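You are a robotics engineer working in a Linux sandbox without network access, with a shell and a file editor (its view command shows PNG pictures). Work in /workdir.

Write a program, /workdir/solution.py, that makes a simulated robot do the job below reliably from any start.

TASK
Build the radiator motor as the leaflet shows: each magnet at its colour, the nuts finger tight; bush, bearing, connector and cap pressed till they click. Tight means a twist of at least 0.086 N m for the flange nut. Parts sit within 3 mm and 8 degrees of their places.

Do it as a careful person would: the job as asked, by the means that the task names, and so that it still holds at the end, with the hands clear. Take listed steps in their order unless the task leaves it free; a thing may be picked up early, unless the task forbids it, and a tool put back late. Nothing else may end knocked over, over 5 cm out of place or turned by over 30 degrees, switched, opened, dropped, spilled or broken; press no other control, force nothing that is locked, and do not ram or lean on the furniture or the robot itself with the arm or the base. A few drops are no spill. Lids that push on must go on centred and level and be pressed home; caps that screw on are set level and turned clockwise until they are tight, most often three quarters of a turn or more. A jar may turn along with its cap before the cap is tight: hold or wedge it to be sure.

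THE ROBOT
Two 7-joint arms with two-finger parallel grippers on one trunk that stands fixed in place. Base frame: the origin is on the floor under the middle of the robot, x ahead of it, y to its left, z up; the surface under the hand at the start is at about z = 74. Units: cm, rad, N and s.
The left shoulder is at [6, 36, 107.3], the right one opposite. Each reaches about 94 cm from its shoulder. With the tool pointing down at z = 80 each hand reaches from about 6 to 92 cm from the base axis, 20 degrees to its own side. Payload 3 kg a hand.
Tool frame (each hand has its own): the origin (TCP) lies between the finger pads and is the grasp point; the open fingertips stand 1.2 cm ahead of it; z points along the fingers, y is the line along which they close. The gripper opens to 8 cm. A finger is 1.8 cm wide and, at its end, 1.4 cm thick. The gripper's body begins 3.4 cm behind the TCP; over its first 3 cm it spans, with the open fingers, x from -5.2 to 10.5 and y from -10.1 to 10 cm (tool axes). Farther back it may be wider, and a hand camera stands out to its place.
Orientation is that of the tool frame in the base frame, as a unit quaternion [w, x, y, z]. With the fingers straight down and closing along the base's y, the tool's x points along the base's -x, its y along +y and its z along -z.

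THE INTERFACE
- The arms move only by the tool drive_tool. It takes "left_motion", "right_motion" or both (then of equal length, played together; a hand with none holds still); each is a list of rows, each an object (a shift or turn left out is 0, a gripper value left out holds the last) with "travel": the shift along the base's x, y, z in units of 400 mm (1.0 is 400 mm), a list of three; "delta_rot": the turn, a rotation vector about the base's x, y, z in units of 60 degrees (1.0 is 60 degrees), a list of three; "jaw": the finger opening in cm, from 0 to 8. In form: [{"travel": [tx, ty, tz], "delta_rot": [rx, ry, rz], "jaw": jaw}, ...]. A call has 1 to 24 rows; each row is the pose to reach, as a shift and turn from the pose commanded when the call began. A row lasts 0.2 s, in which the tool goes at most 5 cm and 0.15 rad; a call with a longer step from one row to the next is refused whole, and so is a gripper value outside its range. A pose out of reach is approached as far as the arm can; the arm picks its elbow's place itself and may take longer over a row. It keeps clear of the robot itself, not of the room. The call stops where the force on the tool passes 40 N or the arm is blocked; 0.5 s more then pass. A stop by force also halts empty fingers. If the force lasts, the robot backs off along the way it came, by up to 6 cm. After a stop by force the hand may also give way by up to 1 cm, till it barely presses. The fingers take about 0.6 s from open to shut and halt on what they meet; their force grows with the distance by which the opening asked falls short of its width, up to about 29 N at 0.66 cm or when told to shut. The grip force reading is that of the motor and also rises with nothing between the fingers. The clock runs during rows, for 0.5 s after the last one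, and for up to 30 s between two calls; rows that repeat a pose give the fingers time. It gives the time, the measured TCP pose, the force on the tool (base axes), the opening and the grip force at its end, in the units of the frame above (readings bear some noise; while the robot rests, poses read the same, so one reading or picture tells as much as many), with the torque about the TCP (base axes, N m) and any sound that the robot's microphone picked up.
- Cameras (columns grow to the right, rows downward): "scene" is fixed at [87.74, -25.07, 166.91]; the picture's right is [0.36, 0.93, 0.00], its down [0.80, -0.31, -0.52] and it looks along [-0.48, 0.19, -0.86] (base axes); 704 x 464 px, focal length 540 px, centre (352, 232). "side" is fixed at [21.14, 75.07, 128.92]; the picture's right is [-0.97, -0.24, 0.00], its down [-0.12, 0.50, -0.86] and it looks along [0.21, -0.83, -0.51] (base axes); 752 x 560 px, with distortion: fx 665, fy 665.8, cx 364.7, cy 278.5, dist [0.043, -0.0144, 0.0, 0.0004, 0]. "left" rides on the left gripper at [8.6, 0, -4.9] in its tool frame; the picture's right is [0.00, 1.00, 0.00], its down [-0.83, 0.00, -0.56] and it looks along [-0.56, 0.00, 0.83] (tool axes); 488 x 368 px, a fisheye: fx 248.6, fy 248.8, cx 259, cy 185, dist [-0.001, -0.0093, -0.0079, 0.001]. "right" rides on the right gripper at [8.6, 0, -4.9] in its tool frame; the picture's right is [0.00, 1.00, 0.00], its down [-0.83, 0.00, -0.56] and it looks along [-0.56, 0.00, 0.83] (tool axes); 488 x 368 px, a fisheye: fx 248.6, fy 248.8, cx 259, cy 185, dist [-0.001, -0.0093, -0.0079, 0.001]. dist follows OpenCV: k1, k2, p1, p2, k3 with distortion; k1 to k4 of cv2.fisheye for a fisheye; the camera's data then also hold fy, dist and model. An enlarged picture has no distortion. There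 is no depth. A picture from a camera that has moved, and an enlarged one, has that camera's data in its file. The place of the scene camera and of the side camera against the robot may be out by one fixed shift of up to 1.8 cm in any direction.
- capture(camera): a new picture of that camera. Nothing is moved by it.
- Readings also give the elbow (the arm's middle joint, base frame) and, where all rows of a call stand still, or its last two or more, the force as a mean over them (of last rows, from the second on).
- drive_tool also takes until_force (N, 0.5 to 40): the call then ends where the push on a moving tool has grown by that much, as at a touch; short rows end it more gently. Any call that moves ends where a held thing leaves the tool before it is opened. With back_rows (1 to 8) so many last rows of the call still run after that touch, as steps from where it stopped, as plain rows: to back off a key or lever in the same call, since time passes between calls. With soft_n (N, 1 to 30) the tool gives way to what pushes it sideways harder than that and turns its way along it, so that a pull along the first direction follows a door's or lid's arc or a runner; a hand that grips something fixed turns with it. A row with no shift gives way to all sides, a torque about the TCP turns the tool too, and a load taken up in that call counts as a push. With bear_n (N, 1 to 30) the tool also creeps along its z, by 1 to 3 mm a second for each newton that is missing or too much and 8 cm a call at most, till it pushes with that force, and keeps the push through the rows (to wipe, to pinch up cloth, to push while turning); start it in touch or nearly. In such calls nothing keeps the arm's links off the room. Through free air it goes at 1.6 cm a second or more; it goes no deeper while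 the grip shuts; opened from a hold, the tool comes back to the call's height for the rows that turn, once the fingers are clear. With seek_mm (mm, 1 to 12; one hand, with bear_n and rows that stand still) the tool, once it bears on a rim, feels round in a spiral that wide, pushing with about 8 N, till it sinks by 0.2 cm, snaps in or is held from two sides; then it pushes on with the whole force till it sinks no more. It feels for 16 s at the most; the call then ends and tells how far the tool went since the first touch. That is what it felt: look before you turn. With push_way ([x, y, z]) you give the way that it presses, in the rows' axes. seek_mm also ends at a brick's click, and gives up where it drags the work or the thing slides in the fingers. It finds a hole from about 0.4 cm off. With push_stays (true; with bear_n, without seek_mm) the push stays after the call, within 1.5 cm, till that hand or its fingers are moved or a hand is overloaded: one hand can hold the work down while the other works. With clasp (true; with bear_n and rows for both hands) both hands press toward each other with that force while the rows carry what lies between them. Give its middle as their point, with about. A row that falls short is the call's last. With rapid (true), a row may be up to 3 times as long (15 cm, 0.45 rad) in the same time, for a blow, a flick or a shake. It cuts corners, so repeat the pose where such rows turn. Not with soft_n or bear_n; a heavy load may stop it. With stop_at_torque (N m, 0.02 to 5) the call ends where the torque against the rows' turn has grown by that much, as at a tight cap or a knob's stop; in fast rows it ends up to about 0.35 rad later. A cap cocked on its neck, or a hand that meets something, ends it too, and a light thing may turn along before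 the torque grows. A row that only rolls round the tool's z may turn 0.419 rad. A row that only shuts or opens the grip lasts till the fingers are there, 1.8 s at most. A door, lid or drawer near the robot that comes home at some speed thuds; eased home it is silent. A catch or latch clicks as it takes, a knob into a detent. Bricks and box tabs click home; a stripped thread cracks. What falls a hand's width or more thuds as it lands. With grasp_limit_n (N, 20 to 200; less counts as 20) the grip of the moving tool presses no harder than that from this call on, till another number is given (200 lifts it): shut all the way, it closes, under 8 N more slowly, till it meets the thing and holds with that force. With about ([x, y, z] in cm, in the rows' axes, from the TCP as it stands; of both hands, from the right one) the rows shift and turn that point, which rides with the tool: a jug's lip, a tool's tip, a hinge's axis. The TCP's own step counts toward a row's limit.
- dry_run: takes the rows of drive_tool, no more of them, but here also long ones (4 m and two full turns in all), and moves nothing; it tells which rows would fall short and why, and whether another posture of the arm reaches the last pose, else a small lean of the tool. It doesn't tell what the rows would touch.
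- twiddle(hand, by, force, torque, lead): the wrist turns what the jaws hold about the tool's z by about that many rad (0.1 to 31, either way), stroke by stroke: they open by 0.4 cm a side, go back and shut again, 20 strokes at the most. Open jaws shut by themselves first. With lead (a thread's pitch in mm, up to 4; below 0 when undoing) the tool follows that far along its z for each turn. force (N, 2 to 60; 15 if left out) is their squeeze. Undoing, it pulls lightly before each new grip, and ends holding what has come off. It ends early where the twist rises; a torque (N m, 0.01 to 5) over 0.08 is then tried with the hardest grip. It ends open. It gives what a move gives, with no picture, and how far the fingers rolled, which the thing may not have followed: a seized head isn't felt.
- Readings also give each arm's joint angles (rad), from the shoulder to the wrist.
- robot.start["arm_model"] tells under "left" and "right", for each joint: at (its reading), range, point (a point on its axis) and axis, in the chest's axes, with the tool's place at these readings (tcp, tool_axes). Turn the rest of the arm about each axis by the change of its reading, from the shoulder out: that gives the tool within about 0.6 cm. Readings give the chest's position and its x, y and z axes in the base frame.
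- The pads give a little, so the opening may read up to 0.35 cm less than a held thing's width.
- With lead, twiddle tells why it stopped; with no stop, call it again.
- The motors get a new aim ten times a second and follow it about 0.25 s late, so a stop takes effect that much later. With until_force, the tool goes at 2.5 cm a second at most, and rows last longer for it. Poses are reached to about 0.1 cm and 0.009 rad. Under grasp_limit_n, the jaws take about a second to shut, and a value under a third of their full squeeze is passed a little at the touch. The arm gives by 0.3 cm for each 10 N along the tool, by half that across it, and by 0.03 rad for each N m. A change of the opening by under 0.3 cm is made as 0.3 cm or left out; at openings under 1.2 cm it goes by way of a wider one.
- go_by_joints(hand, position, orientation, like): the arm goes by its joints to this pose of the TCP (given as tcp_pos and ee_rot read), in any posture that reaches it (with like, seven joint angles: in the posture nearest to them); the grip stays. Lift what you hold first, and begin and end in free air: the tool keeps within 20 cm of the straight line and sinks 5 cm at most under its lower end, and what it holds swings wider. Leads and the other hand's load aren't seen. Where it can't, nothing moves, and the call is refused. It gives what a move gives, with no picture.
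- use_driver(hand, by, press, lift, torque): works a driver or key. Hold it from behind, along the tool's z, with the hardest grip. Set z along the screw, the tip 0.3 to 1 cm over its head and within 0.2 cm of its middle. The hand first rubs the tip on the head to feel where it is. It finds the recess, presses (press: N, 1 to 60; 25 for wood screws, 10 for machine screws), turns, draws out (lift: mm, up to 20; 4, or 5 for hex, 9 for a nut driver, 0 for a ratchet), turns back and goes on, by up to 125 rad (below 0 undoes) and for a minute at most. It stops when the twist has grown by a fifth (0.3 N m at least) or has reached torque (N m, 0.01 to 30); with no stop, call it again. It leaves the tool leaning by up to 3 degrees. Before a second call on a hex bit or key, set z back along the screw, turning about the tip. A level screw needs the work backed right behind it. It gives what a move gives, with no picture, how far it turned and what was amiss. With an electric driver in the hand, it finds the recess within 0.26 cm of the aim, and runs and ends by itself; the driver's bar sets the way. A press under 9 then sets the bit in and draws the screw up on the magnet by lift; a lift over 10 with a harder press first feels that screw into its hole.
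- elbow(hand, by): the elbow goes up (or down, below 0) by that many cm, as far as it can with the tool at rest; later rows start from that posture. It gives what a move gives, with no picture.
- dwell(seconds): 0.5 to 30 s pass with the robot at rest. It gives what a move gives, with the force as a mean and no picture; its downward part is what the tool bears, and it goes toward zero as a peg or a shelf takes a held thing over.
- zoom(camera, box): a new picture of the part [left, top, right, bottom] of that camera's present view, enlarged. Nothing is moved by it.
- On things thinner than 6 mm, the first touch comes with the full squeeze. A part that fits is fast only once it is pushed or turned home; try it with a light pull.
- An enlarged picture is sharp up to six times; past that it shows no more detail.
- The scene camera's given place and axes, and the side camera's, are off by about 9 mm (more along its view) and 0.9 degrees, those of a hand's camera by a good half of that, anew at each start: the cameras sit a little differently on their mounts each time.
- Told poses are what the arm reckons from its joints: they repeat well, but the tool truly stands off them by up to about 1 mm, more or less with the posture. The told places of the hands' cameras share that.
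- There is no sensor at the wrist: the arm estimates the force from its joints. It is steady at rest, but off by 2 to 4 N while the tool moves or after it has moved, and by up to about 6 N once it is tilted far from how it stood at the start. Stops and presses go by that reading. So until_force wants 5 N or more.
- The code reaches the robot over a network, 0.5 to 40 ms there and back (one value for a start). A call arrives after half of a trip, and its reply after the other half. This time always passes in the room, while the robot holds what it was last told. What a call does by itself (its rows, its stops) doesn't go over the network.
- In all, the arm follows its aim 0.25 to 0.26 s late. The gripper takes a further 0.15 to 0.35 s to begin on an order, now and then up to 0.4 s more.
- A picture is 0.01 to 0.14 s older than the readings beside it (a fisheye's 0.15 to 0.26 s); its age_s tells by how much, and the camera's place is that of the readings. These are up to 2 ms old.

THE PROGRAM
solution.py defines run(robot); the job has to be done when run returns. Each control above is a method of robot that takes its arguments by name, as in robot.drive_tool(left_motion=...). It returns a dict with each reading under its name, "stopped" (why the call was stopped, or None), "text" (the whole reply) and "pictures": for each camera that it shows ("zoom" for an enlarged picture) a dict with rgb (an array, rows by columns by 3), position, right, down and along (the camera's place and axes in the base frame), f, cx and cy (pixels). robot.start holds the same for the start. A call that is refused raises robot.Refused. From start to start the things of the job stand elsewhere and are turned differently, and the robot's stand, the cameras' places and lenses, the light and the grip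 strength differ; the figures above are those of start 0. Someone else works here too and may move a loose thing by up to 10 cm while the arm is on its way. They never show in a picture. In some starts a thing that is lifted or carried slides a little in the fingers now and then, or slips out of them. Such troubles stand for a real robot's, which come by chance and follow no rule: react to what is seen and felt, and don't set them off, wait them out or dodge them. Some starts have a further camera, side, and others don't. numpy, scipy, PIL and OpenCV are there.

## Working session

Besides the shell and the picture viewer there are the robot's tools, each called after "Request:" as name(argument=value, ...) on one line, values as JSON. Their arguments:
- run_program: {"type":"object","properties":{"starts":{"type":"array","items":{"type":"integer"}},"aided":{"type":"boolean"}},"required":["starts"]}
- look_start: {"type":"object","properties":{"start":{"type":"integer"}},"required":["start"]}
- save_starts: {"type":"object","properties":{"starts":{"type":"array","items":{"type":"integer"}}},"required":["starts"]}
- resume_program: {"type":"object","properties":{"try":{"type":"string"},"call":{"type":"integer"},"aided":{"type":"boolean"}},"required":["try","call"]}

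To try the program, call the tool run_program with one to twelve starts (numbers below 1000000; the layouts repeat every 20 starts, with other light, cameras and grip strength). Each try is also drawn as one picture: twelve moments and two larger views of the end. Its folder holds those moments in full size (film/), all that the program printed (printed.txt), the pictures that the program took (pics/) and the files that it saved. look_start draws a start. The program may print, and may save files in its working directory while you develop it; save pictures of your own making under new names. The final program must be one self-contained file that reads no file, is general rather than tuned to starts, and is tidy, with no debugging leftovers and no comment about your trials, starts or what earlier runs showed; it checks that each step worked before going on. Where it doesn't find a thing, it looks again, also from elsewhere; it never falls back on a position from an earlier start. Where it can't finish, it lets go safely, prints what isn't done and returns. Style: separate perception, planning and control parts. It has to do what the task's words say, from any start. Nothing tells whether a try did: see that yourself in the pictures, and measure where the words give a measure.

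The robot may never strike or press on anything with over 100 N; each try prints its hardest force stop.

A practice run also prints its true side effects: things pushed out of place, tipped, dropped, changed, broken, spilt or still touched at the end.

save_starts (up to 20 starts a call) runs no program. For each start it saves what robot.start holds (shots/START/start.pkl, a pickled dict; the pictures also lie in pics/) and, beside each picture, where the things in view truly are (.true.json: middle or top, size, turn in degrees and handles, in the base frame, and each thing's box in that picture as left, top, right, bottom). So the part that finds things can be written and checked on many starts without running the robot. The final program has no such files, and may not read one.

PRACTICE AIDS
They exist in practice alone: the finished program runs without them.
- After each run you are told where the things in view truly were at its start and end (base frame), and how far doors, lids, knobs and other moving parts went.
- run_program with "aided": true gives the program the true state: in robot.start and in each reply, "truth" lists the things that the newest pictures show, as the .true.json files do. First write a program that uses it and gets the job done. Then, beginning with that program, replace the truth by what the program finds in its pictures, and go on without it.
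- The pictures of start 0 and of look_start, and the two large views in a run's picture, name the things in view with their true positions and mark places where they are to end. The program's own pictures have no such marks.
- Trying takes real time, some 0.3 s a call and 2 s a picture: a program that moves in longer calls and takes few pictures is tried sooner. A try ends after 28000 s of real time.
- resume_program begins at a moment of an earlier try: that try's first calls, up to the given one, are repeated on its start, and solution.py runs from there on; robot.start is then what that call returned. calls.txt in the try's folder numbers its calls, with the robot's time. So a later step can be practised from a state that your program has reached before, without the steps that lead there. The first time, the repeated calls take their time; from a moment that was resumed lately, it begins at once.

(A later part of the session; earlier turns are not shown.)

```bash
cd /workdir && ls && wc -l src/*.py && cat mk.sh final.sh t12.sh
```

```text
T007.pkl
base.py
cache
cal0.pkl
cal1.pkl
dbg.py
dev.py
e1.py
e2.py
e3.py
ed.py
final.py
final.sh
m.txt
mk.sh
mont.py
mosaic.py
pics
rp.py
runs
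shots
solution.py
src
src_017
src_018
src_019
src_020
src_021
src_022
src_023
start0
t1.py
t10.py
t11.py
t12.py
t12.sh
t13.py
t14.py
t15.py
t16.py
t17.py
t18.py
t19.py
t2.py
t20.py
t21.py
t22.py
t23.py
t24.py
t25.py
t26.py
t27.py
t28.py
t3.py
t3.sh
t30.py
t31.py
t4.py
t5.py
t6.py
t7.py
t8.py
t9.py
truth.py
vv.py
x.py
   284 src/a_geometry.py
   139 src/b_shapes.py
   234 src/c_fit.py
    93 src/d_know.py
   412 src/e_find.py
   587 src/f_plan.py
   173 src/g_arm.py
   718 src/h_job.py
  2640 total
cat src/*.py dbg.py $1 > solution.py; python3 -c "import solution"
cat src/*.py | grep -v -E '^ *note(_[a-z]+)?\(' > final.py
python3 - <<'P'
import ast,re
s=open('final.py').read(); t=ast.parse(s)
print(len(s.splitlines()),'lines; longest',max(map(len,s.splitlines())))
names=[n.id for n in ast.walk(t) if isinstance(n,ast.Name) and isinstance(n.ctx,ast.Load)]+[n.attr for n in ast.walk(t) if isinstance(n,ast.Attribute) and isinstance(n.ctx,ast.Load)]
defs=[n.name for n in ast.walk(t) if isinstance(n,(ast.FunctionDef,ast.ClassDef))]+[n.id for n in ast.walk(t) if isinstance(n,ast.Name) and isinstance(n.ctx,ast.Store)]+[n.attr for n in ast.walk(t) if isinstance(n,ast.Attribute) and isinstance(n.ctx,ast.Store)]
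print('unused',sorted({d for d in defs if d not in names}))
for f in ast.walk(t):
    if isinstance(f,ast.FunctionDef):
        L={n.id for n in ast.walk(f) if isinstance(n,ast.Name) and isinstance(n.ctx,ast.Load)}
        S={n.id for n in ast.walk(f) if isinstance(n,ast.Name) and isinstance(n.ctx,ast.Store)}|{a.arg for a in f.args.args}|{n.name for n in ast.walk(f) if isinstance(n,ast.ExceptHandler) and n.name}
        if S-L-{'_','self'}: print('local unused',f.name,S-L-{'_','self'})
import builtins
known=set(defs)|set(dir(builtins))|{a.arg for n in ast.walk(t) if isinstance(n,ast.arguments) for a in n.args+[x for x in (n.vararg,n.kwarg) if x]}|{(a.asname or a.name) for n in ast.walk(t) if isinstance(n,(ast.Import,ast.ImportFrom)) for a in n.names}|{n.name for n in ast.walk(t) if isinstance(n,ast.ExceptHandler)}
print('undefined',{n.id for n in ast.walk(t) if isinstance(n,ast.Name)}-known)
P
python3 -c "import final"
(python3 t12.py 20 21 22 23 24 > /tmp/a.txt 2>&1 & python3 t12.py 25 26 27 28 29 > /tmp/b.txt 2>&1; wait); cat /tmp/a.txt /tmp/b.txt | grep -v "^stand up" | cut -c1-200 | awk '/^no way/{c++; if(c>2) next} !/^no way/{if(c>2) print "  ..." c; c=0} {print}'
```

```bash
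cd /workdir && cat src/f_plan.py
```

```text
# =============================================================================
# Planning: tool attitudes, reach, clearance and paths
# =============================================================================

DOWN = np.diag([-1.0, 1.0, -1.0])
SHOULDERS = {sign: vec(6, 36 * sign, 107.3) for sign in (1, -1)}
NEAREST, ROOMY, FARTHEST = 22.5, 27.0, 70.5  # the wrist's least, easy and greatest distance from the shoulder
CRUISE = 12  # the TCP's least height over the mat while it crosses the bench
WIDE_OPEN = 8.0


def attitude(yaw, lean=0.0, roll=0.0):
    """The tool pointing down, turned by yaw; a positive lean lifts the camera's side."""
    return turn(yaw * Z) @ turn(lean * Y) @ turn(roll * X) @ DOWN


def easy_yaw(position, sign):
    """The yaw at which the last joint of the left (sign 1) or right (-1) arm is at mid range."""
    return heading(position - SHOULDERS[sign]) - sign * 45 * DEG


def wrist_angles(T, sign):
    """Yaw, lean and roll of a tool pose, with the yaw unwound as the last joint has it."""
    R, middle = T[:3, :3] @ DOWN, easy_yaw(T[:3, 3], sign)
    return vec(middle + wrap(heading(R[:, 0]) - middle), np.arctan2(-R[2, 0], np.hypot(*R[:2, 0])),
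               np.arctan2(R[2, 1], R[2, 2]))


def strain(tool, sign):
    """How far towards its end stop the last joint is turned, from 0 to about 1."""
    return abs(wrist_angles(tool, sign)[0] - easy_yaw(tool[:3, 3], sign)) / (160 * DEG)


def wrist(tool, sign):
    """The wrist's pose when the elbow is up."""
    up, behind = -tool[:3, 2], apply(tool, -20.7 * Z)
    left = unit(np.cross(up, behind - SHOULDERS[sign]))
    ahead = np.cross(left, up)
    return pose(behind - 8.8 * ahead, np.stack([ahead, left, up], 1))


def stretch(tool, sign):
    """The wrist's distance from the shoulder."""
    return np.linalg.norm(wrist(tool, sign)[:3, 3] - SHOULDERS[sign])


def in_reach(tool, sign, least=NEAREST):
    return least <= stretch(tool, sign) <= FARTHEST and strain(tool, sign) < 0.93 and tool[2, 2] < -0.3


def unfolded(tool, sign, least=NEAREST - 0.5):
    """The tool pose, pushed out level as far as the wrist is too near the shoulder."""
    span = wrist(tool, sign)[:3, 3] - SHOULDERS[sign]
    missing = np.sqrt(max(least ** 2 - span[2] ** 2, 0)) - np.hypot(*span[:2])
    return shifted(tool, max(missing, 0) * bearing(heading(span)))


def straight_line(start, target, sign, step, turn_step=0.13, ease=False):
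    a, b = wrist_angles(start, sign), wrist_angles(target, sign)
    shift = (target - start)[:3, 3]
    count = int(np.ceil(max(np.linalg.norm(shift) / step, np.linalg.norm(b - a) / turn_step, 1)))
    shares = list(np.arange(1, count + 1) / count)
    if ease and np.linalg.norm(shift) / count > 1:
        shares = [0.4 / count] + shares[:-1] + [1 - 0.35 / count, 1]
    return [pose(start[:3, 3] + s * shift, attitude(*(a + s * (b - a)))) for s in shares]


def path(waypoints, sign, step=4.3):
    """The poses, one to a row, that lead through the waypoints in straight legs bent round the shoulder."""
    poses = [waypoints[0]]
    for start, target in zip(waypoints, waypoints[1:]):
        if not np.allclose(start, target, atol=1e-3):
            least = np.clip(min(stretch(start, sign), stretch(target, sign)) - 0.2, NEAREST - 0.5, ROOMY)
            for T in straight_line(start, target, sign, step, ease=True):
                poses += straight_line(poses[-1], unfolded(T, sign, least), sign, 4.8, 0.14)
    return poses[1:]


class Space:
    """Obstacles, and the room that they leave to one arm's hand."""

    def __init__(self, bodies, sign):
        self.bodies = [(shape, inverse(T), apply(T, shape.points), apply(T, shape.middle)) for shape, T in bodies]
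        self.sign = sign

    def gap(self, shape, T, limit):
        """The distance between the obstacles and a shape at T, if less than limit."""
        points, centre = apply(T, shape.points), apply(T, shape.middle)
        for other, back, corners, middle in self.bodies:
            if np.linalg.norm(middle - centre) > other.radius + shape.radius + limit:
                continue
            near = points[np.linalg.norm(points - middle, axis=1) < other.radius + limit]
            if len(near):
                limit = min(limit, other.distance(apply(back, near)).min())
            near = corners[np.linalg.norm(corners - centre, axis=1) < shape.radius + limit]
            if len(near):
                limit = min(limit, shape.distance(apply(inverse(T), near)).min())
        return limit

    def distance(self, point):
        return min(shape.distance(apply(back, point)[None])[0] for shape, back, _, _ in self.bodies)

    def room(self, tool, opening, limit=0.6):
        """The least of the gaps at the fingers and, less a margin, at the hand's body and the wrist."""
        limit = self.gap(WRIST[self.sign], wrist(tool, self.sign), limit + 1) - 1
        limit = self.gap(HAND, tool, limit + 0.4) - 0.4
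        return self.gap(fingers(opening), tool, limit)

    def hides(self, points, eye):
        return np.any([shape.hides(apply(back, points), apply(back, eye)) for shape, back, _, _ in self.bodies], axis=0)


def route(start, target, opening, space, floor):
    """Three lists of poses clear of the obstacles: up, across at height floor or more, and down to the target."""
    def clear(waypoints):
        """Whether the hand has room all the way, once it is out of a tight place at the start."""
        had, last = space.room(waypoints[0], opening), space.room(waypoints[-1], opening)
        for T in path(waypoints, space.sign, 3):
            room = space.room(T, opening)
            if room < min(had, max(last, 0.07), 0.5) - 0.05:
                return False
            had = max(had, room)
        return True

    def ramp(T, z):
        """From T straight up to height z, on the way slanting outwards if there is room to unfold the arm."""
        top = shifted(T, max(z - T[2, 3], 0) * Z)
        slant = [shifted(T, min((top - T)[2, 3], 3) * Z), unfolded(top, space.sign, ROOMY)]
        if stretch(top, space.sign) < ROOMY - 0.5 and clear(slant):
            return [unfolded(slant[0], space.sign), slant[1]]
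        return [unfolded(top, space.sign)]

    for height, pull in ((0, 0), (0, 8), (6, 8), (12, 12), (20, 14)):
        z = max(floor + height, min(start[2, 3], target[2, 3]))
        up, down = ramp(start, z), ramp(target, z)[::-1]
        across = [up.pop(), down.pop(0)]
        if pull:
            across[1:1] = [shifted(T, -pull * X * (T[0, 3] > 45)) for T in across]
        if clear(across):
            return (path([start] + up + across[:1], space.sign), across[:1] + path(across, space.sign),
                    path(across[-1:] + down + [target], space.sign))
    return None


class Linkage:
    """An arm's joints. They follow the tool by the least motion, so the elbow drifts and has to be swung back."""

    ELBOW_BULK = 15.5
    RESERVE = vec(0.07, 0.07, 0.07, -0.01, 0.07, 0.03, 0.07)  # kept from the joints' stops
    # The third joint rolls the upper arm. The further it is turned, the harder the elbow's way is to foresee.
    MOST_ROLL, ROLLS = 1.1, (0, 0.35, -0.35, 0.7, -0.7, 1.0, -1.0)

    def __init__(self, model, chest, sign):
        self.joints = list(zip(np.array(model["point"]), unit(np.array(model["axis"])), model["at"]))
        self.low, self.high = np.transpose(model["range"])
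        self.chest, self.tool, self.sign = chest, pose(model["tcp"], np.transpose(model["tool_axes"])), sign

    def frames(self, angles):
        """The tool's pose, a point on each joint's axis, and these axes."""
        T, points, axes = self.chest, [], []
        for (point, axis, zero), angle in zip(self.joints, angles):
            points.append(apply(T, point))
            axes.append(T[:3, :3] @ axis)
            R = turn((angle - zero) * axis)
            T = T @ pose(point - R @ point, R)
        return T @ self.tool, np.array(points), np.array(axes)

    def solve(self, angles, tool, roll=None):
        """The posture in which the tool arrives at a pose close by, with the upper arm at that roll if given."""
        free = np.ones(7)
        if roll is not None:
            angles, free[2] = angles + (roll - angles[2]) * vec(-1, 0, 1, 0, 0, 0, 0), 0
        for _ in range(40):
            T, points, axes = self.frames(angles)
            error = np.r_[(tool - T)[:3, 3] / 20, turn_of(tool[:3, :3] @ T[:3, :3].T)]
            if np.abs(error).max() < 0.004:
                return angles
            rates = np.vstack([np.cross(axes, T[:3, 3] - points).T / 20, axes.T]) * free
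            step = rates.T @ np.linalg.solve(rates @ rates.T + 1e-5 * np.eye(6), error)
            angles = angles + step * min(1, 0.12 / np.abs(step).max())
            free *= (self.low < angles) & (angles < self.high)
            angles = np.clip(angles, self.low, self.high)
        return None

    def leeway(self, angles, space):
        """How far the joints (times 20 cm) are from their limits, and elbow and wrist from the obstacles."""
        tool, points, _ = self.frames(angles)
        up = -tool[:3, 2]
        left = unit(np.cross(up, points[6] - points[4]))
        stops = np.minimum(angles - self.low, self.high - angles) - self.RESERVE
        wrist_pose = pose(points[4], np.stack([np.cross(left, up), left, up], 1))
        return np.r_[20 * stops, 20 * (self.MOST_ROLL - abs(angles[2])), space.distance(points[3]) - self.ELBOW_BULK,
                     space.gap(WRIST[self.sign], wrist_pose, 1)]

    def track(self, angles, poses, space, had, slack=0.4):
        """The postures from this one on along the poses, while no leeway gets tight and less than it has been."""
        postures = []
        for tool in [*poses, None]:
            leeway = None if angles is None else self.leeway(angles, space)
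            if leeway is None or (leeway < np.minimum(had, 0.6) - slack).any():
                break
            postures.append(angles)
            angles, had = None if tool is None else self.solve(angles, tool), np.maximum(had, leeway)
        return postures

    def rise(self, angles, poses, space, urgent):
        """The posture at the top of the leg up, or None. That leg leaves no choice, so the limits are eased."""
        slack = np.r_[[2.1] * 7, 14 if urgent else 5, 2.1, 2.1]
        postures = self.track(angles, poses, space, self.leeway(angles, space), slack)
        return postures[-1] if len(postures) > len(poses) else None

    def swings(self, angles, roll):
        """Postures that take the upper arm to a roll while the tool stays near its place; None if there are none."""
        tool, postures = self.frames(angles)[0], [angles]
        for value in np.linspace(angles[2], roll, int(abs(roll - angles[2]) / 0.75) + 2)[1:]:
            posture = self.solve(postures[-1], tool, value)
            if posture is None or np.linalg.norm((self.frames((postures[-1] + posture) / 2)[0] - tool)[:3, 3]) > 1.5:
                return None
            postures.append(posture)
        return postures[1:]

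    def stages(self, angles, across, down, space):
        """The leg across as (postures to take first, poses) pairs that keep the whole arm clear.

        Returned with the posture at the end of the leg down, or None if swings of the elbow are not enough.
        """
        stages = []
        for _ in range(5):
            options, had = [], self.leeway(angles, space)
            for roll in (None, *self.ROLLS):
                swings = [] if roll is None else self.swings(angles, roll)
                postures = swings is not None and self.track([angles, *swings][-1], across[1:] + down, space, had)
                if postures:
                    complete, drift = len(postures) == len(across + down), max(abs(postures[-1][2]) - 0.4, 0)
                    merit = 50 * complete + 2 * len(postures) - 10 * drift - 1.5 * len(swings)
                    options.append((merit, swings, complete, postures))
                    if complete and drift < 0.15:
                        break
            _, swings, complete, postures = ranked(options)[0]
            last = len(across) - 1 if complete else min(len(postures) - 3, len(across) - 1)
            stages.append((swings, across[:last + 1]))
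            if complete:
                return stages, postures[-1]
            if last < 1:
                break
            angles, across = postures[last], across[last:]
        return None

    def leap(self, angles, across, down, space):
        """Like stages, but in one move of the joints, on which the wrist may flip."""
        start, tool = across[0], across[-1]
        swivel = -self.sign * heading(tool[:3, 3] - SHOULDERS[self.sign])
        twist = self.sign * (wrist_angles(tool, self.sign)[0] - easy_yaw(tool[:3, 3], self.sign)) - 45 * DEG
        least = np.minimum(self.leeway(angles, space), 0.6) - 0.4
        for roll, (aside, bend) in itertools.product(self.ROLLS[:5], ((0, 0.8), (0, -0.4), (1.3, 0.6), (-1.3, 0.6))):
            posture = self.solve(vec(swivel, 0.3, 0, 2.3, aside, bend, twist - aside), tool, roll)
            postures = self.track(posture, down, space, 1)
            if len(postures) > len(down):
                for share in np.linspace(0.05, 0.95, 13):
                    between = angles + share * (posture - angles)
                    T = self.frames(between)[0]
                    stray = (T - start - share * (tool - start))[:3, 3]
                    if (stray[2] < -2 or np.linalg.norm(stray) > 16 or (self.leeway(between, space) < least).any()
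                            or space.room(T, WIDE_OPEN, 3) < 3):
                        break
                else:
                    return [([posture], [tool])], postures[-1]
        return None


def viewpoint(point, distance, yaw, lean, dip=0.0):
    """The tool pose whose camera sees the point from that distance, dip above the picture's middle."""
    R = attitude(yaw, lean)
    sight = R @ turn(-(CAMERA_LEAN - dip) * Y) @ Z
    return pose(point - distance * sight - R @ MOUNT[:3, 3], R)


def lookouts(point, distance, yaw, space, floor):
    """Tool poses from which the camera looks down on a point; those nearest to the wish, with a free view, first."""
    options = [(-abs(turned) / 60 - abs(lean - 28) / 20 - extra / 5,
                viewpoint(point, distance + extra, yaw + turned * DEG, lean * DEG, 3 * DEG))
               for turned in range(-150, 181, 30) for lean in (28, 16, 4, -8, 42) for extra in (0, 4, 10)]
    marks, hidden = point + vec((0, 0, 1), (1.5, 0, 1), (-1.5, 0, 1), (0, 1.5, 1), (0, -1.5, 1)), []
    for _, tool in ranked(options):
        if tool[2, 3] >= floor and in_reach(tool, space.sign, ROOMY) and space.room(tool, WIDE_OPEN) >= 0.6:
            if not space.hides(marks, apply(tool, MOUNT[:3, 3])).any():
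                yield tool
            elif len(hidden) < 25:
                hidden.append(tool)
            else:
                break
    yield from hidden


# =============================================================================
< truncated lines 298-328 >
...ector": grips_from_above(1.5, 1.97, HALVES),
}
SYMMETRY = {"plate": [0], "shield": [0], "magnet": [0], "brush": HALVES, "connector": HALVES}

# Heights over its seat at which a part first meets the motor, from which it is safely in, and at which it is let go;
# and the height down to which it keeps a little further from the motor's axis, to pass the commutator.
Way = collections.namedtuple("Way", "entry engaged release aside", defaults=[0.0, None])
WAYS = {
    "bush": Way(0.5, 0.36), "magnet": Way(3.25, 1.6, 1.15), "armature": Way(2.7, 1.1), "plate": Way(2.75, 0.4),
    "brush": Way(1.2, 0.25, 0, 0.85), "spacer": Way(1.57, 0.5), "bearing": Way(0.97, 0.6), "shield": Way(1.3, 0.3),
    "nut": Way(0.91, 0.74), "cap": Way(0.8, 0.66), "connector": Way(0.9, 0.68),
}
SNAP_FITS = ("bush", "bearing", "cap", "connector")
SOFT = ("cap",)
# The tilt (degrees) from which a part that is let go safely falls onto its base; 24 for all else.
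TOPPLE = {"magnet": 13, "nut": 40, "bush": 40, "spacer": 40, "bearing": 40, "cap": 40}
FLANGES = {"nut": 0.15}  # how much higher the fingertips have to stay so as not to close on a flange


def leaflet_steps(red_marks):
    """The leaflet's steps in their order: a part's name and the seats, in the housing's frame, that it fills."""
    pockets = {a: spin(a) @ pose((MAGNET_CENTRE, 0, LEDGE)) for a in QUARTERS}
    return [("bush", [pose(FLOOR * Z)]),
            ("red magnet", [seat for a, seat in pockets.items() if a in red_marks]),
            ("blue magnet", [seat for a, seat in pockets.items() if a not in red_marks]),
            ("armature", [pose(FLOOR * Z)]),
            ("plate", [pose(RIM * Z)]),
            ("brush", [spin(a) @ pose((BRUSH_CENTRE, 0, 4.68)) for a in QUARTERS]),
            ("spacer", [pose(5.8 * Z)]),
            ("bearing", [pose(6.42 * Z)]),
            ("shield", [pose(5.98 * Z)]),
            ("nut", [pose(stud + 6.25 * Z) for stud in STUDS]),
            ("cap", [pose(6.8 * Z)]),
            ("connector", [pose((SOCKET, 0, 4.7))])]


def pinches(thing):
    """Other ways to hold a part, in its frame: the closing axis, the width and the points that the pads may touch."""
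    low, high = thing.shape.points.min(0), thing.shape.points.max(0)
    steps = np.linspace(0.1, 0.9, 7)
    if thing.kind in ("brush", "connector"):
        for k, axis in enumerate((X, Y, Z)):
            shares = np.array([np.insert(pair, k, 0.5) for pair in itertools.product(steps, steps)])
            yield axis, (high - low)[k], low + shares * (high - low)
    elif thing.kind in ("bush", "spacer", "bearing", "nut", "cap"):
        across, tipped = np.cross(Z, thing.pose[2, :3]), thing.tilt > 60 * DEG
        line = np.linspace(0.05, 0.95, 9)[:, None] * high[2] * Z
        for axis in [unit(across)] if tipped and np.linalg.norm(across) > 0.5 else map(bearing, ROUND[:12]):
            yield axis, 2 * high[0] if tipped else GRIPS[thing.kind][0].width, line
    else:
        for grip in GRIPS[thing.kind][::2]:
            tips = apply(grip.tool, TIP * Z)
            yield grip.tool[:3, 1], grip.width, tips + np.linspace(-0.1, min(high[2] - tips[2], 1.1), 9)[:, None] * Z
    if thing.kind == "magnet" and thing.tilt > 45 * DEG:
        # From end to end with the fingers level, though it may lie rocked; the lower end is the harder to reach.
        up = unit(thing.pose[2, :3] * (1, 1, 0))
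        line = -0.62 * X - abs(high[1] * up[1]) * up + np.linspace(0.3, 2.58, 17)[:, None] * Z
        yield np.cross(Z, up), 2 * high[1] * abs(up[0]), line
        for a in (0, 0.2, -0.2, 0.4, -0.4):
            patch = [r * bearing(a + d) for r in (4.25, 4.45, 4.65) for d in 0.22 * (steps - 0.5)]
            yield Z, 2.88, patch + vec(-MAGNET_CENTRE, 0, 1.44)


class Planner:
    """Chooses grips and places for one arm, with the bench as it stands but for one thing."""

    def __init__(self, bench, thing, sign):
        self.bench, self.thing, self.sign = bench, thing, sign
        self.space, self.ground = Space(bench.bodies(thing), sign), Space(bench.ground(), sign)

    def merit(self, tool, opening):
        """How good a pose is for the hand to come down to and work at; None if it cannot."""
        approach = [tool @ pose(-back * Z) for back in (0, 1.2, 3.5)]
        if not all(in_reach(T, self.sign) for T in approach[::2]) or self.ground.room(tool, opening, 0.1) < 0.07:
            return None
        room = 0.6
        for T in approach:
            room = self.space.room(T, opening, room)
            if room < 0.03:
                return None
        folded = max(ROOMY - stretch(approach[-1], self.sign), 0) / (ROOMY - NEAREST)
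        return room - 0.3 * strain(tool, self.sign) ** 2 - 0.4 * folded ** 2

    def fits(self, tool, opening):
        """Whether the hand is clear of everything else at a pose, if only just."""
        return min(self.ground.room(tool, opening), self.space.room(tool, opening)) > 0

    def seatings(self, seats, grip):
        """(merit, pose in the housing's frame, seat's index) for the ways in which the part may take a seat."""
        kind = self.thing.kind
        lift = pose(WAYS[kind].release * Z)
        poses = [(seat @ spin(a), k) for k, seat in enumerate(seats) for a in SYMMETRY.get(kind, ROUND)]
        return ranked((self.merit(self.bench.housing @ T @ lift @ grip.tool, grip.width + 0.5), T, k) for T, k in poses)

    def direct_grips(self, seats):
        """(merit, grip) for the grips that both take the part as it lies and bring it to a seat."""
        options, seatings = [], None
        for grip in GRIPS[self.thing.kind]:
            tool = self.thing.pose @ grip.tool
            merit = self.merit(tool, grip.opened)
            if merit is not None:
                if seatings is None or self.thing.kind in ("plate", "shield", "magnet"):
                    seatings = self.seatings(seats, grip)
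                if seatings:
                    options.append((merit + 0.5 * seatings[0][0] - abs(tool[2, 1]), grip))
        return ranked(options)

    def tipping_grips(self):
        """(merit, grip, lean and TCP height at letting go) for standing the part up, or at least moving it."""
        thing = self.thing
        floor = apply(thing.pose, thing.shape.points)[:, 2].min()
        floor = min(self.bench.level(thing.middle), floor + 0.1) + FLANGES.get(thing.kind, 0)
        rises = (0, 0.3, MAT_HEIGHT) if -4 < self.bench.mat_depth(thing.middle) < 1 else (0, 0.3)
        options = [(2.0, grip, 0.0, grip.tool[2, 3] + 0.05) for grip in GRIPS[thing.kind]]
        for (axis, width, touch), side in itertools.product(pinches(thing), (1, -1)):
            closing, touch = side * thing.pose[:3, :3] @ axis, apply(thing.pose, touch)
            if abs(closing[2]) > 0.37:
                continue
            level = attitude(heading(closing) - np.pi / 2)
            leans = release_leans(width)
            for lean in vec(-32, -28, -24, -16, -8, 0, 8, 16, 24, 32, 40, 48) * DEG:
                R = turn(lean * closing) @ turn_between(level[:, 1], closing) @ level
                for tool, cover in pad_places(R, touch, floor + least_height(R, width), rises):
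                    merit, *release = self.release(inverse(tool) @ thing.pose, leans)
                    if merit is not None and in_reach(tool, self.sign):
                        options.append((merit + 3 * min(cover, 0.6) - 0.3 * lean ** 2,
                                        Grip(inverse(thing.pose) @ tool, width), *release))
        checked = []
        for merit, grip, *release in ranked(options):
            if sum(np.allclose(grip.tool[:3, :3], other[1].tool[:3, :3]) for other in checked) > 1:
                continue
            grip = self.straddling(grip)
            room = grip and self.merit(thing.pose @ grip.tool, grip.opened)
            if room is not None:
                checked.append((merit + room, grip, *release))
                if len(checked) == 40:
                    break
        return ranked(checked)

    def straddling(self, grip):
        """The grip with the fingers open so wide that they pass the part itself on their way in; None if they can't."""
        itself = Space([(self.thing.shape, pose())], self.sign)
        for play in (0.8, 1.8, 2.8):
            wide = Grip(grip.tool, grip.width, play)
            if all(itself.gap(fingers(wide.opened), grip.tool @ pose(-back * Z), 0.2) > least
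                   for back, least in ((0, 0.03), (0.8, 0.1), (1.6, 0.1), (2.4, 0.1))):
                return wide if wide.opened <= WIDE_OPEN else None
        return None

    def release(self, inside, leans):
        """(merit, lean, TCP height) for letting go of the part so that it comes to rest as upright as can be."""
        options = []
        for lean, R, lowest in leans:
            tilt = np.arccos(np.clip(R[2] @ inside[:3, 2], -1, 1))
            if self.thing.kind in REVERSIBLE:
                tilt = min(tilt, np.pi - tilt)
            quarters = round(tilt / (np.pi / 2))
            safe = TOPPLE.get(self.thing.kind, 24)
            left = abs(tilt / DEG - 90 * quarters) / (min(safe, 24) if quarters else safe)
            if left < 1:
                resting = depth_below(R @ inside[:3, :3], self.thing.shape.points) - R[2] @ inside[:3, 3] + 0.05
                drop = max(lowest - resting, 0)
                options.append((-10 * quarters - left ** 2 - (drop / 0.5) ** 2 - 0.3 * lean ** 2, lean, resting + drop))
        return (ranked(options) or [(None,)])[0]

    def shoves(self):
        """(merit, first and last tool pose) for pushing the part to where it lies more freely."""
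        thing, bench, options = self.thing, self.bench, []
        points, itself = apply(thing.pose, thing.shape.points), Space([(thing.shape, thing.pose)], self.sign)
        depth, beside_mat = bench.mat_depth(points).max(), points[:, 2].min() < bench.housing[2, 3] - 0.2
        for way in map(bearing, ROUND):
            moved = points + 3 * way
            into_edge = beside_mat and bench.mat_depth(moved).max() > depth + 0.2
            if into_edge or bench.local(moved)[:, 0].min() < TABLE_FRONT + 1.5:
                continue
            gaps = [self.space.gap(thing.shape, shifted(thing.pose, far * way), 3) for far in (0, 1, 3)]
            gain = gaps[2] + min(np.abs(bench.mat_depth(moved)).min(), 2)
            contact = thing.middle + ((points - thing.middle) @ way).min() * way
            for lean, yaw in itertools.product(vec(0, 20, -20, 40) * DEG, heading(way) + np.array(QUARTERS)):
                R = attitude(yaw, lean)
                finger = fingers(0).points @ R.T
                bottom = finger[:, 2].min()
                front = (finger[finger[:, 2] < bottom + 1] @ way).max()
                first = pose((*(contact - (front + 0.6) * way)[:2], points[:, 2].min() + 0.2 - bottom), R)
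                if self.merit(first, 0) is None and beside_mat and np.ptp(points[:, 2]) > MAT_HEIGHT + 0.5:
                    first = shifted(first, MAT_HEIGHT * Z)
                last = shifted(first, 3.6 * way)
                merits = self.merit(first, 0), self.merit(last, 0)
                if None not in merits and min(gaps[1:]) > gaps[0] - 0.1 and itself.room(first, 0) > 0.1:
                    options.append((gain + min(merits) - lean ** 2, first, last))
        return ranked(options)

    def free_spots(self):
        """Places on the mat on this arm's side, roomiest first."""
        housing = self.bench.housing
        post = Shape([ring(0, 0.3, 0.1, 4)], spacing=0.5)
        spots = [apply(housing, (x, self.sign * y, 0)) for x in np.arange(-12, 5, 2.0) for y in np.arange(4, 32, 2.0)]
        wanted = max(6.5, self.thing.shape.radius + 2)

        def room(spot):
            return min([self.space.gap(post, pose(spot), wanted)]
                       + [flat_distance(spot, place) + 1 for place in self.bench.puzzles])

        return ranked((room(spot) - 0.03 * flat_distance(spot, self.thing.middle), spot)
                      for spot in spots if flat_distance(spot, SHOULDERS[self.sign]) > 33)

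    def prospects(self, T, seats):
        """The part at rest after being let go at pose T, and good grips that then seat it or stand it up."""
        axis = np.abs(T[2, :3]).argmax()
        R = turn_between(T[:3, axis] * np.sign(T[2, axis]), Z) @ T[:3, :3]
        place = vec(*T[:2, 3], self.bench.housing[2, 3] + depth_below(R, self.thing.shape.points))
        then = copy.copy(self)
        then.thing = Thing(self.thing.name, pose(place, R)).righted()
        options = then.direct_grips(seats) if axis == 2 else then.tipping_grips()
        return then.thing, [grip for merit, grip, *_ in options if merit > -2.5]

    def set_downs(self, grip, lean, height):
        """Tool poses at which to let go of the part on the mat, good ones first."""
        middle = apply(inverse(grip.tool), self.thing.shape.middle)
        for _, spot in self.free_spots()[:40:3]:
            options = []
            for yaw in ROUND[::2]:
                R = attitude(yaw, lean)
                tool = pose(spot - (R @ middle) * (1, 1, 0) + height * Z, R)
                merit = self.merit(tool, grip.opened + 0.6)
                if merit is not None and self.space.gap(self.thing.shape, tool @ inverse(grip.tool), 1) >= 1:
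                    options.append((merit, tool))
            yield from (tool for _, tool in ranked(options)[:4])


def alike(tool, others, distance, angle):
    """Whether a tool pose comes that near to one of the others."""
    offsets = [inverse(other) @ tool for other in others]
    return any(np.linalg.norm(T[:3, 3]) < distance and np.linalg.norm(turn_of(T[:3, :3])) < angle for T in offsets)


def unlike(options, thing, tools):
    """The options (merit, grip, ...) whose grips come near none of these tool poses."""
    return [option for option in options if not alike(thing.pose @ option[1].tool, tools, 1, 14 * DEG)]


def least_height(R, width):
    """How high over the ground the TCP has to stay, in attitude R with the fingers open round that width."""
    return max(depth_below(R, fingers(width + 0.8).points) + 0.13, depth_below(R, HAND.points) + 0.55)


def release_leans(width):
    return [(lean, attitude(0, lean), least_height(attitude(0, lean), width)) for lean in np.arange(-40, 61, 4) * DEG]


def pad_places(R, touch, lowest, rises):
    """Tool poses of attitude R, a rise over height lowest, with the share of the touch points that the pads cover."""
    for offset, rise in itertools.product((-0.6, -0.3, 0, 0.3, 0.6), rises):
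        tcp = touch.mean(0) + offset * R[:, 0] - 0.3 * R[:, 2]
        tool = pose(tcp + R[:, 2] * (max(lowest - tcp[2], 0) + rise) / R[2, 2], R)
        on_pad = apply(inverse(tool), touch)
        inset = np.min([0.9 - np.abs(on_pad[:, 0]), TIP - on_pad[:, 2], on_pad[:, 2] + 0.55], axis=0)
        cover = np.clip(inset / 0.3, 0, 1).mean()
        if cover > 0.06 and inset.max() > 0.16:
            yield tool, cover
```

```bash
cd /workdir && sed -n 296,330p src/f_plan.py; cat src/g_arm.py
```

```text
# =============================================================================
# Planning: seats and grips
# =============================================================================

class Grip:
    """A way to hold a part: the tool's pose in the part's frame and the width between the pads."""

    def __init__(self, tool, width, play=0.8):
        self.tool, self.width = tool, width
        self.opened, self.shut = max(width + play, 1.4), max(width - 1.2, 0)


def grips_from_above(height, width, angles, centre=(0, 0)):
    """Grips along the part's axis with the fingertips at that height above its base."""
    return [Grip(pose((*centre, height + TIP), attitude(a)), width) for a in angles]


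ROUND = np.arange(24) * 15 * DEG
HALVES = vec(0, np.pi)
GRIPS = {
    "bush": grips_from_above(0.57, 2.0, ROUND),
    "magnet": grips_from_above(2.25, 0.6, HALVES + np.pi / 2, (-0.04, 0)),
    "armature": grips_from_above(4.25, 2.8, ROUND),
    "plate": [grip for a in (0, np.pi / 2, -np.pi / 2)
              for grip in grips_from_above(0.95, 0.43, HALVES + a + np.pi / 2, 4.83 * bearing(a)[:2])],
    "brush": grips_from_above(0.6, 0.88, HALVES),
    "spacer": grips_from_above(0.17, 1.7, ROUND),
    "bearing": grips_from_above(0.2, 2.6, ROUND),
    "shield": grips_from_above(0.5, 3.22, ROUND),
    "nut": grips_from_above(0.27, 1.21, np.arange(6) * 60 * DEG),
    "cap": grips_from_above(0.2, 4.0, ROUND),
    "connector": grips_from_above(1.5, 1.97, HALVES),
}
SYMMETRY = {"plate": [0], "shield": [0], "magnet": [0], "brush": HALVES, "connector": HALVES}


# =============================================================================
# Control: one arm
# =============================================================================

STIFFNESS = 32  # N per cm, along the tool


class Trouble(Exception):
    """A step did not work out."""


class Link:
    """The robot's controls, keeping the newest readings."""

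    def __init__(self, robot):
        self.robot, self.readings = robot, robot.start
        self.snaps = 0

    def call(self, control, **arguments):
        try:
            reply = getattr(self.robot, control)(**arguments)
        except self.robot.Refused as refusal:
            raise Trouble(f"{control} was refused: {refusal}") from refusal
        if "left_tcp_pos" in reply:
            self.readings = reply
        self.snaps += bool(re.search("heard:.*(snap|click)", reply["text"]))
        return reply


class Arm:
    """Moves one hand and takes pictures with its camera."""

    def __init__(self, link, side):
        self.link, self.side = link, side
        self.sign = 1 if side == "left" else -1
        self.lens = link.readings["pictures"].get(side) or link.call("capture", camera=side)["pictures"][side]
        chest = pose(link.readings["chest position"], np.transpose(link.readings["chest axes"]))
        self.linkage = Linkage(link.robot.start["arm_model"][side], chest, self.sign)
        self.mount = MOUNT
        self.offset = np.zeros(3)  # from the told TCP to the one that the camera's told place implies
        self.bias = np.zeros(3)  # from this arm's reckoning to the frame shared by both arms

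    def read(self, name):
        return self.link.readings[f"{self.side}_{name}"]

    @property
    def tool(self):
        w, x, y, z = self.read("ee_rot")
        return pose(self.read("tcp_pos") + self.offset + self.bias, Rotation.from_quat([x, y, z, w]).as_matrix())

    @property
    def yaw(self):
        return wrist_angles(self.tool, self.sign)[0]

    @property
    def angles(self):
        return np.array(self.read("joint angles"))

    @property
    def opening(self):
        return self.read("opening")

    @property
    def force(self):
        return np.array(self.read("force"))

    def rows(self, poses, start, jaw=None):
        rows, before = [], np.zeros(3)
        for T in poses:
            twist = turn_of(T[:3, :3] @ start[:3, :3].T)
            before = min((twist, twist - 2 * np.pi * unit(twist)), key=lambda t: np.linalg.norm(t - before))
            rows.append({"travel": ((T - start)[:3, 3] / 40).tolist(), "delta_rot": (before / (60 * DEG)).tolist()})
        return {f"{self.side}_motion": rows if jaw is None else [dict(row, jaw=float(jaw)) for row in rows]}

    def follow(self, poses, jaw=None, **options):
        """Drives through the poses, one to a row; returns why it was stopped, if it was."""
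        start = self.tool
        for first in range(0, len(poses), 24):
            chunk = poses[first:first + 24]
            stopped = self.link.call("drive_tool", **self.rows(chunk, start, jaw), **options)["stopped"]
            if stopped:
                return stopped
            start = chunk[-1]
        return None

    def move(self, *targets, jaw=None):
        """Goes through free air along straight legs and comes to rest at the last target."""
        self.go(path((self.tool,) + targets, self.sign) or [targets[-1]], jaw)

    def go(self, poses, jaw=None):
        """Goes through free air along the poses and comes to rest at the last one."""
        target = poses[-1]
        stopped = self.follow(straight_line(self.tool, poses[0], self.sign, 3.0, 0.1) + poses[1:] + [target], jaw)
        if stopped:
            raise Trouble(f"the {self.side} arm was stopped: {stopped}")
        if self.error(target)[0] > 0.25:
            self.follow(straight_line(self.tool, target, self.sign, 1.0), until_force=10)
        distance, angle = self.error(target)
        if distance > 1.0 or angle > 0.1:
            raise Trouble(f"the {self.side} arm fell short by {distance:.1f} cm and {angle:.2f} rad")

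    def swing(self, tool, posture):
        """Goes by the joints to a tool pose, in the posture nearest to the given one."""
        x, y, z, w = Rotation.from_matrix(tool[:3, :3]).as_quat().tolist()
        self.link.call("go_by_joints", hand=self.side, position=(tool[:3, 3] - self.offset - self.bias).tolist(),
                       orientation=[w, x, y, z], like=posture.tolist())
        note("swung", self.side, self.read("elbow"), self.angles, self.angles - posture, np.round(self.error(tool), 2))

    def unwind(self, angle):
        """Rolls the tool about its z till the last joint is back near that angle."""
        axis = self.linkage.frames(self.angles)[2][6]
        by = 0.85 * (angle - self.angles[6]) * np.sign(axis @ self.tool[:3, 2])
        self.follow([self.tool @ spin(a) for a in np.linspace(0, by, int(abs(by) / 0.25) + 2)[1:]])

    def error(self, target):
        return (np.linalg.norm((target - self.tool)[:3, 3]),
                np.linalg.norm(turn_of(target[:3, :3] @ self.tool[:3, :3].T)))

    def settle(self, target, tolerance=0.035, tries=4):
        """Works off what is left between the tool and a target close by."""
        for k in range(tries):
            shift = (target - self.tool)[:3, 3]
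            twist = turn_of(target[:3, :3] @ self.tool[:3, :3].T)
            if np.hypot(*shift[:2]) < tolerance and abs(shift[2]) < 2 * tolerance and np.linalg.norm(twist) < 0.007:
                break
            self.follow([nudged(self.tool, np.r_[shift, twist] * (0.8 if k else 1.0))])

    def creep(self, shift, speed=1.5, force=8):
        """Moves slowly by shift until something resists; returns whether the whole way was made."""
        start, length = self.tool, np.linalg.norm(shift)
        count = int(np.ceil(length / (0.2 * speed))) or 1
        stopped = self.follow([shifted(start, shift * (k + 1) / count) for k in range(count)], until_force=force)
        return not stopped and (self.tool - start)[:3, 3] @ unit(shift) > length - 0.2

    def press(self, force, **options):
        """Pushes along the fingers with that force for a moment."""
        self.follow([self.tool] * 8, bear_n=force, **options)

    def relieve(self):
        """Takes back the push that is still stored in the arm's give."""
        if self.force[2] > 5:
            self.follow([shifted(self.tool, (self.force[2] - 3) / STIFFNESS * Z)])

    def grip(self, opening):
        self.follow([self.tool] * 2, jaw=opening)

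    def grasp(self, opening):
        """Closes the fingers gently till they meet a part, then at full strength."""
        for limit in (20, 200):
            self.follow([self.tool] * 2, jaw=opening, grasp_limit_n=limit)

    def reaches(self, *targets):
        """Whether the arm could go through these poses from where it stands."""
        poses = []
        for start, target in zip((self.tool,) + targets, targets):
            poses += straight_line(start, target, self.sign, 60, 1.5)
        return "fall short" not in self.link.call("dry_run", **self.rows(poses[:24], self.tool))["text"]

    def look(self, point, half):
        """An enlarged picture that reaches half (cm) to all sides of a point."""
        local = apply(inverse(self.tool @ self.mount), point)
        angle = angle_between(local, Z)
        middle = vec(self.lens["cx"], self.lens["cy"]) + self.lens["f"] * angle * unit(local[:2])
        height, width = self.lens["rgb"].shape[:2]
        reach = np.clip(self.lens["f"] * np.arctan(half / np.linalg.norm(local)), 30, height / 2)
        middle = np.clip(middle, 12, (width - 12, height - 12))
        box = np.clip(np.r_[middle - reach, middle + reach], 0, (width, height, width, height))
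        picture = self.link.call("zoom", camera=self.side, box=box.tolist())["pictures"]["zoom"]
        view = View(picture, self.mount, self.opening, self.bias)
        self.offset += 0.6 * (view.tool - self.tool)[:3, 3]
        return view
```

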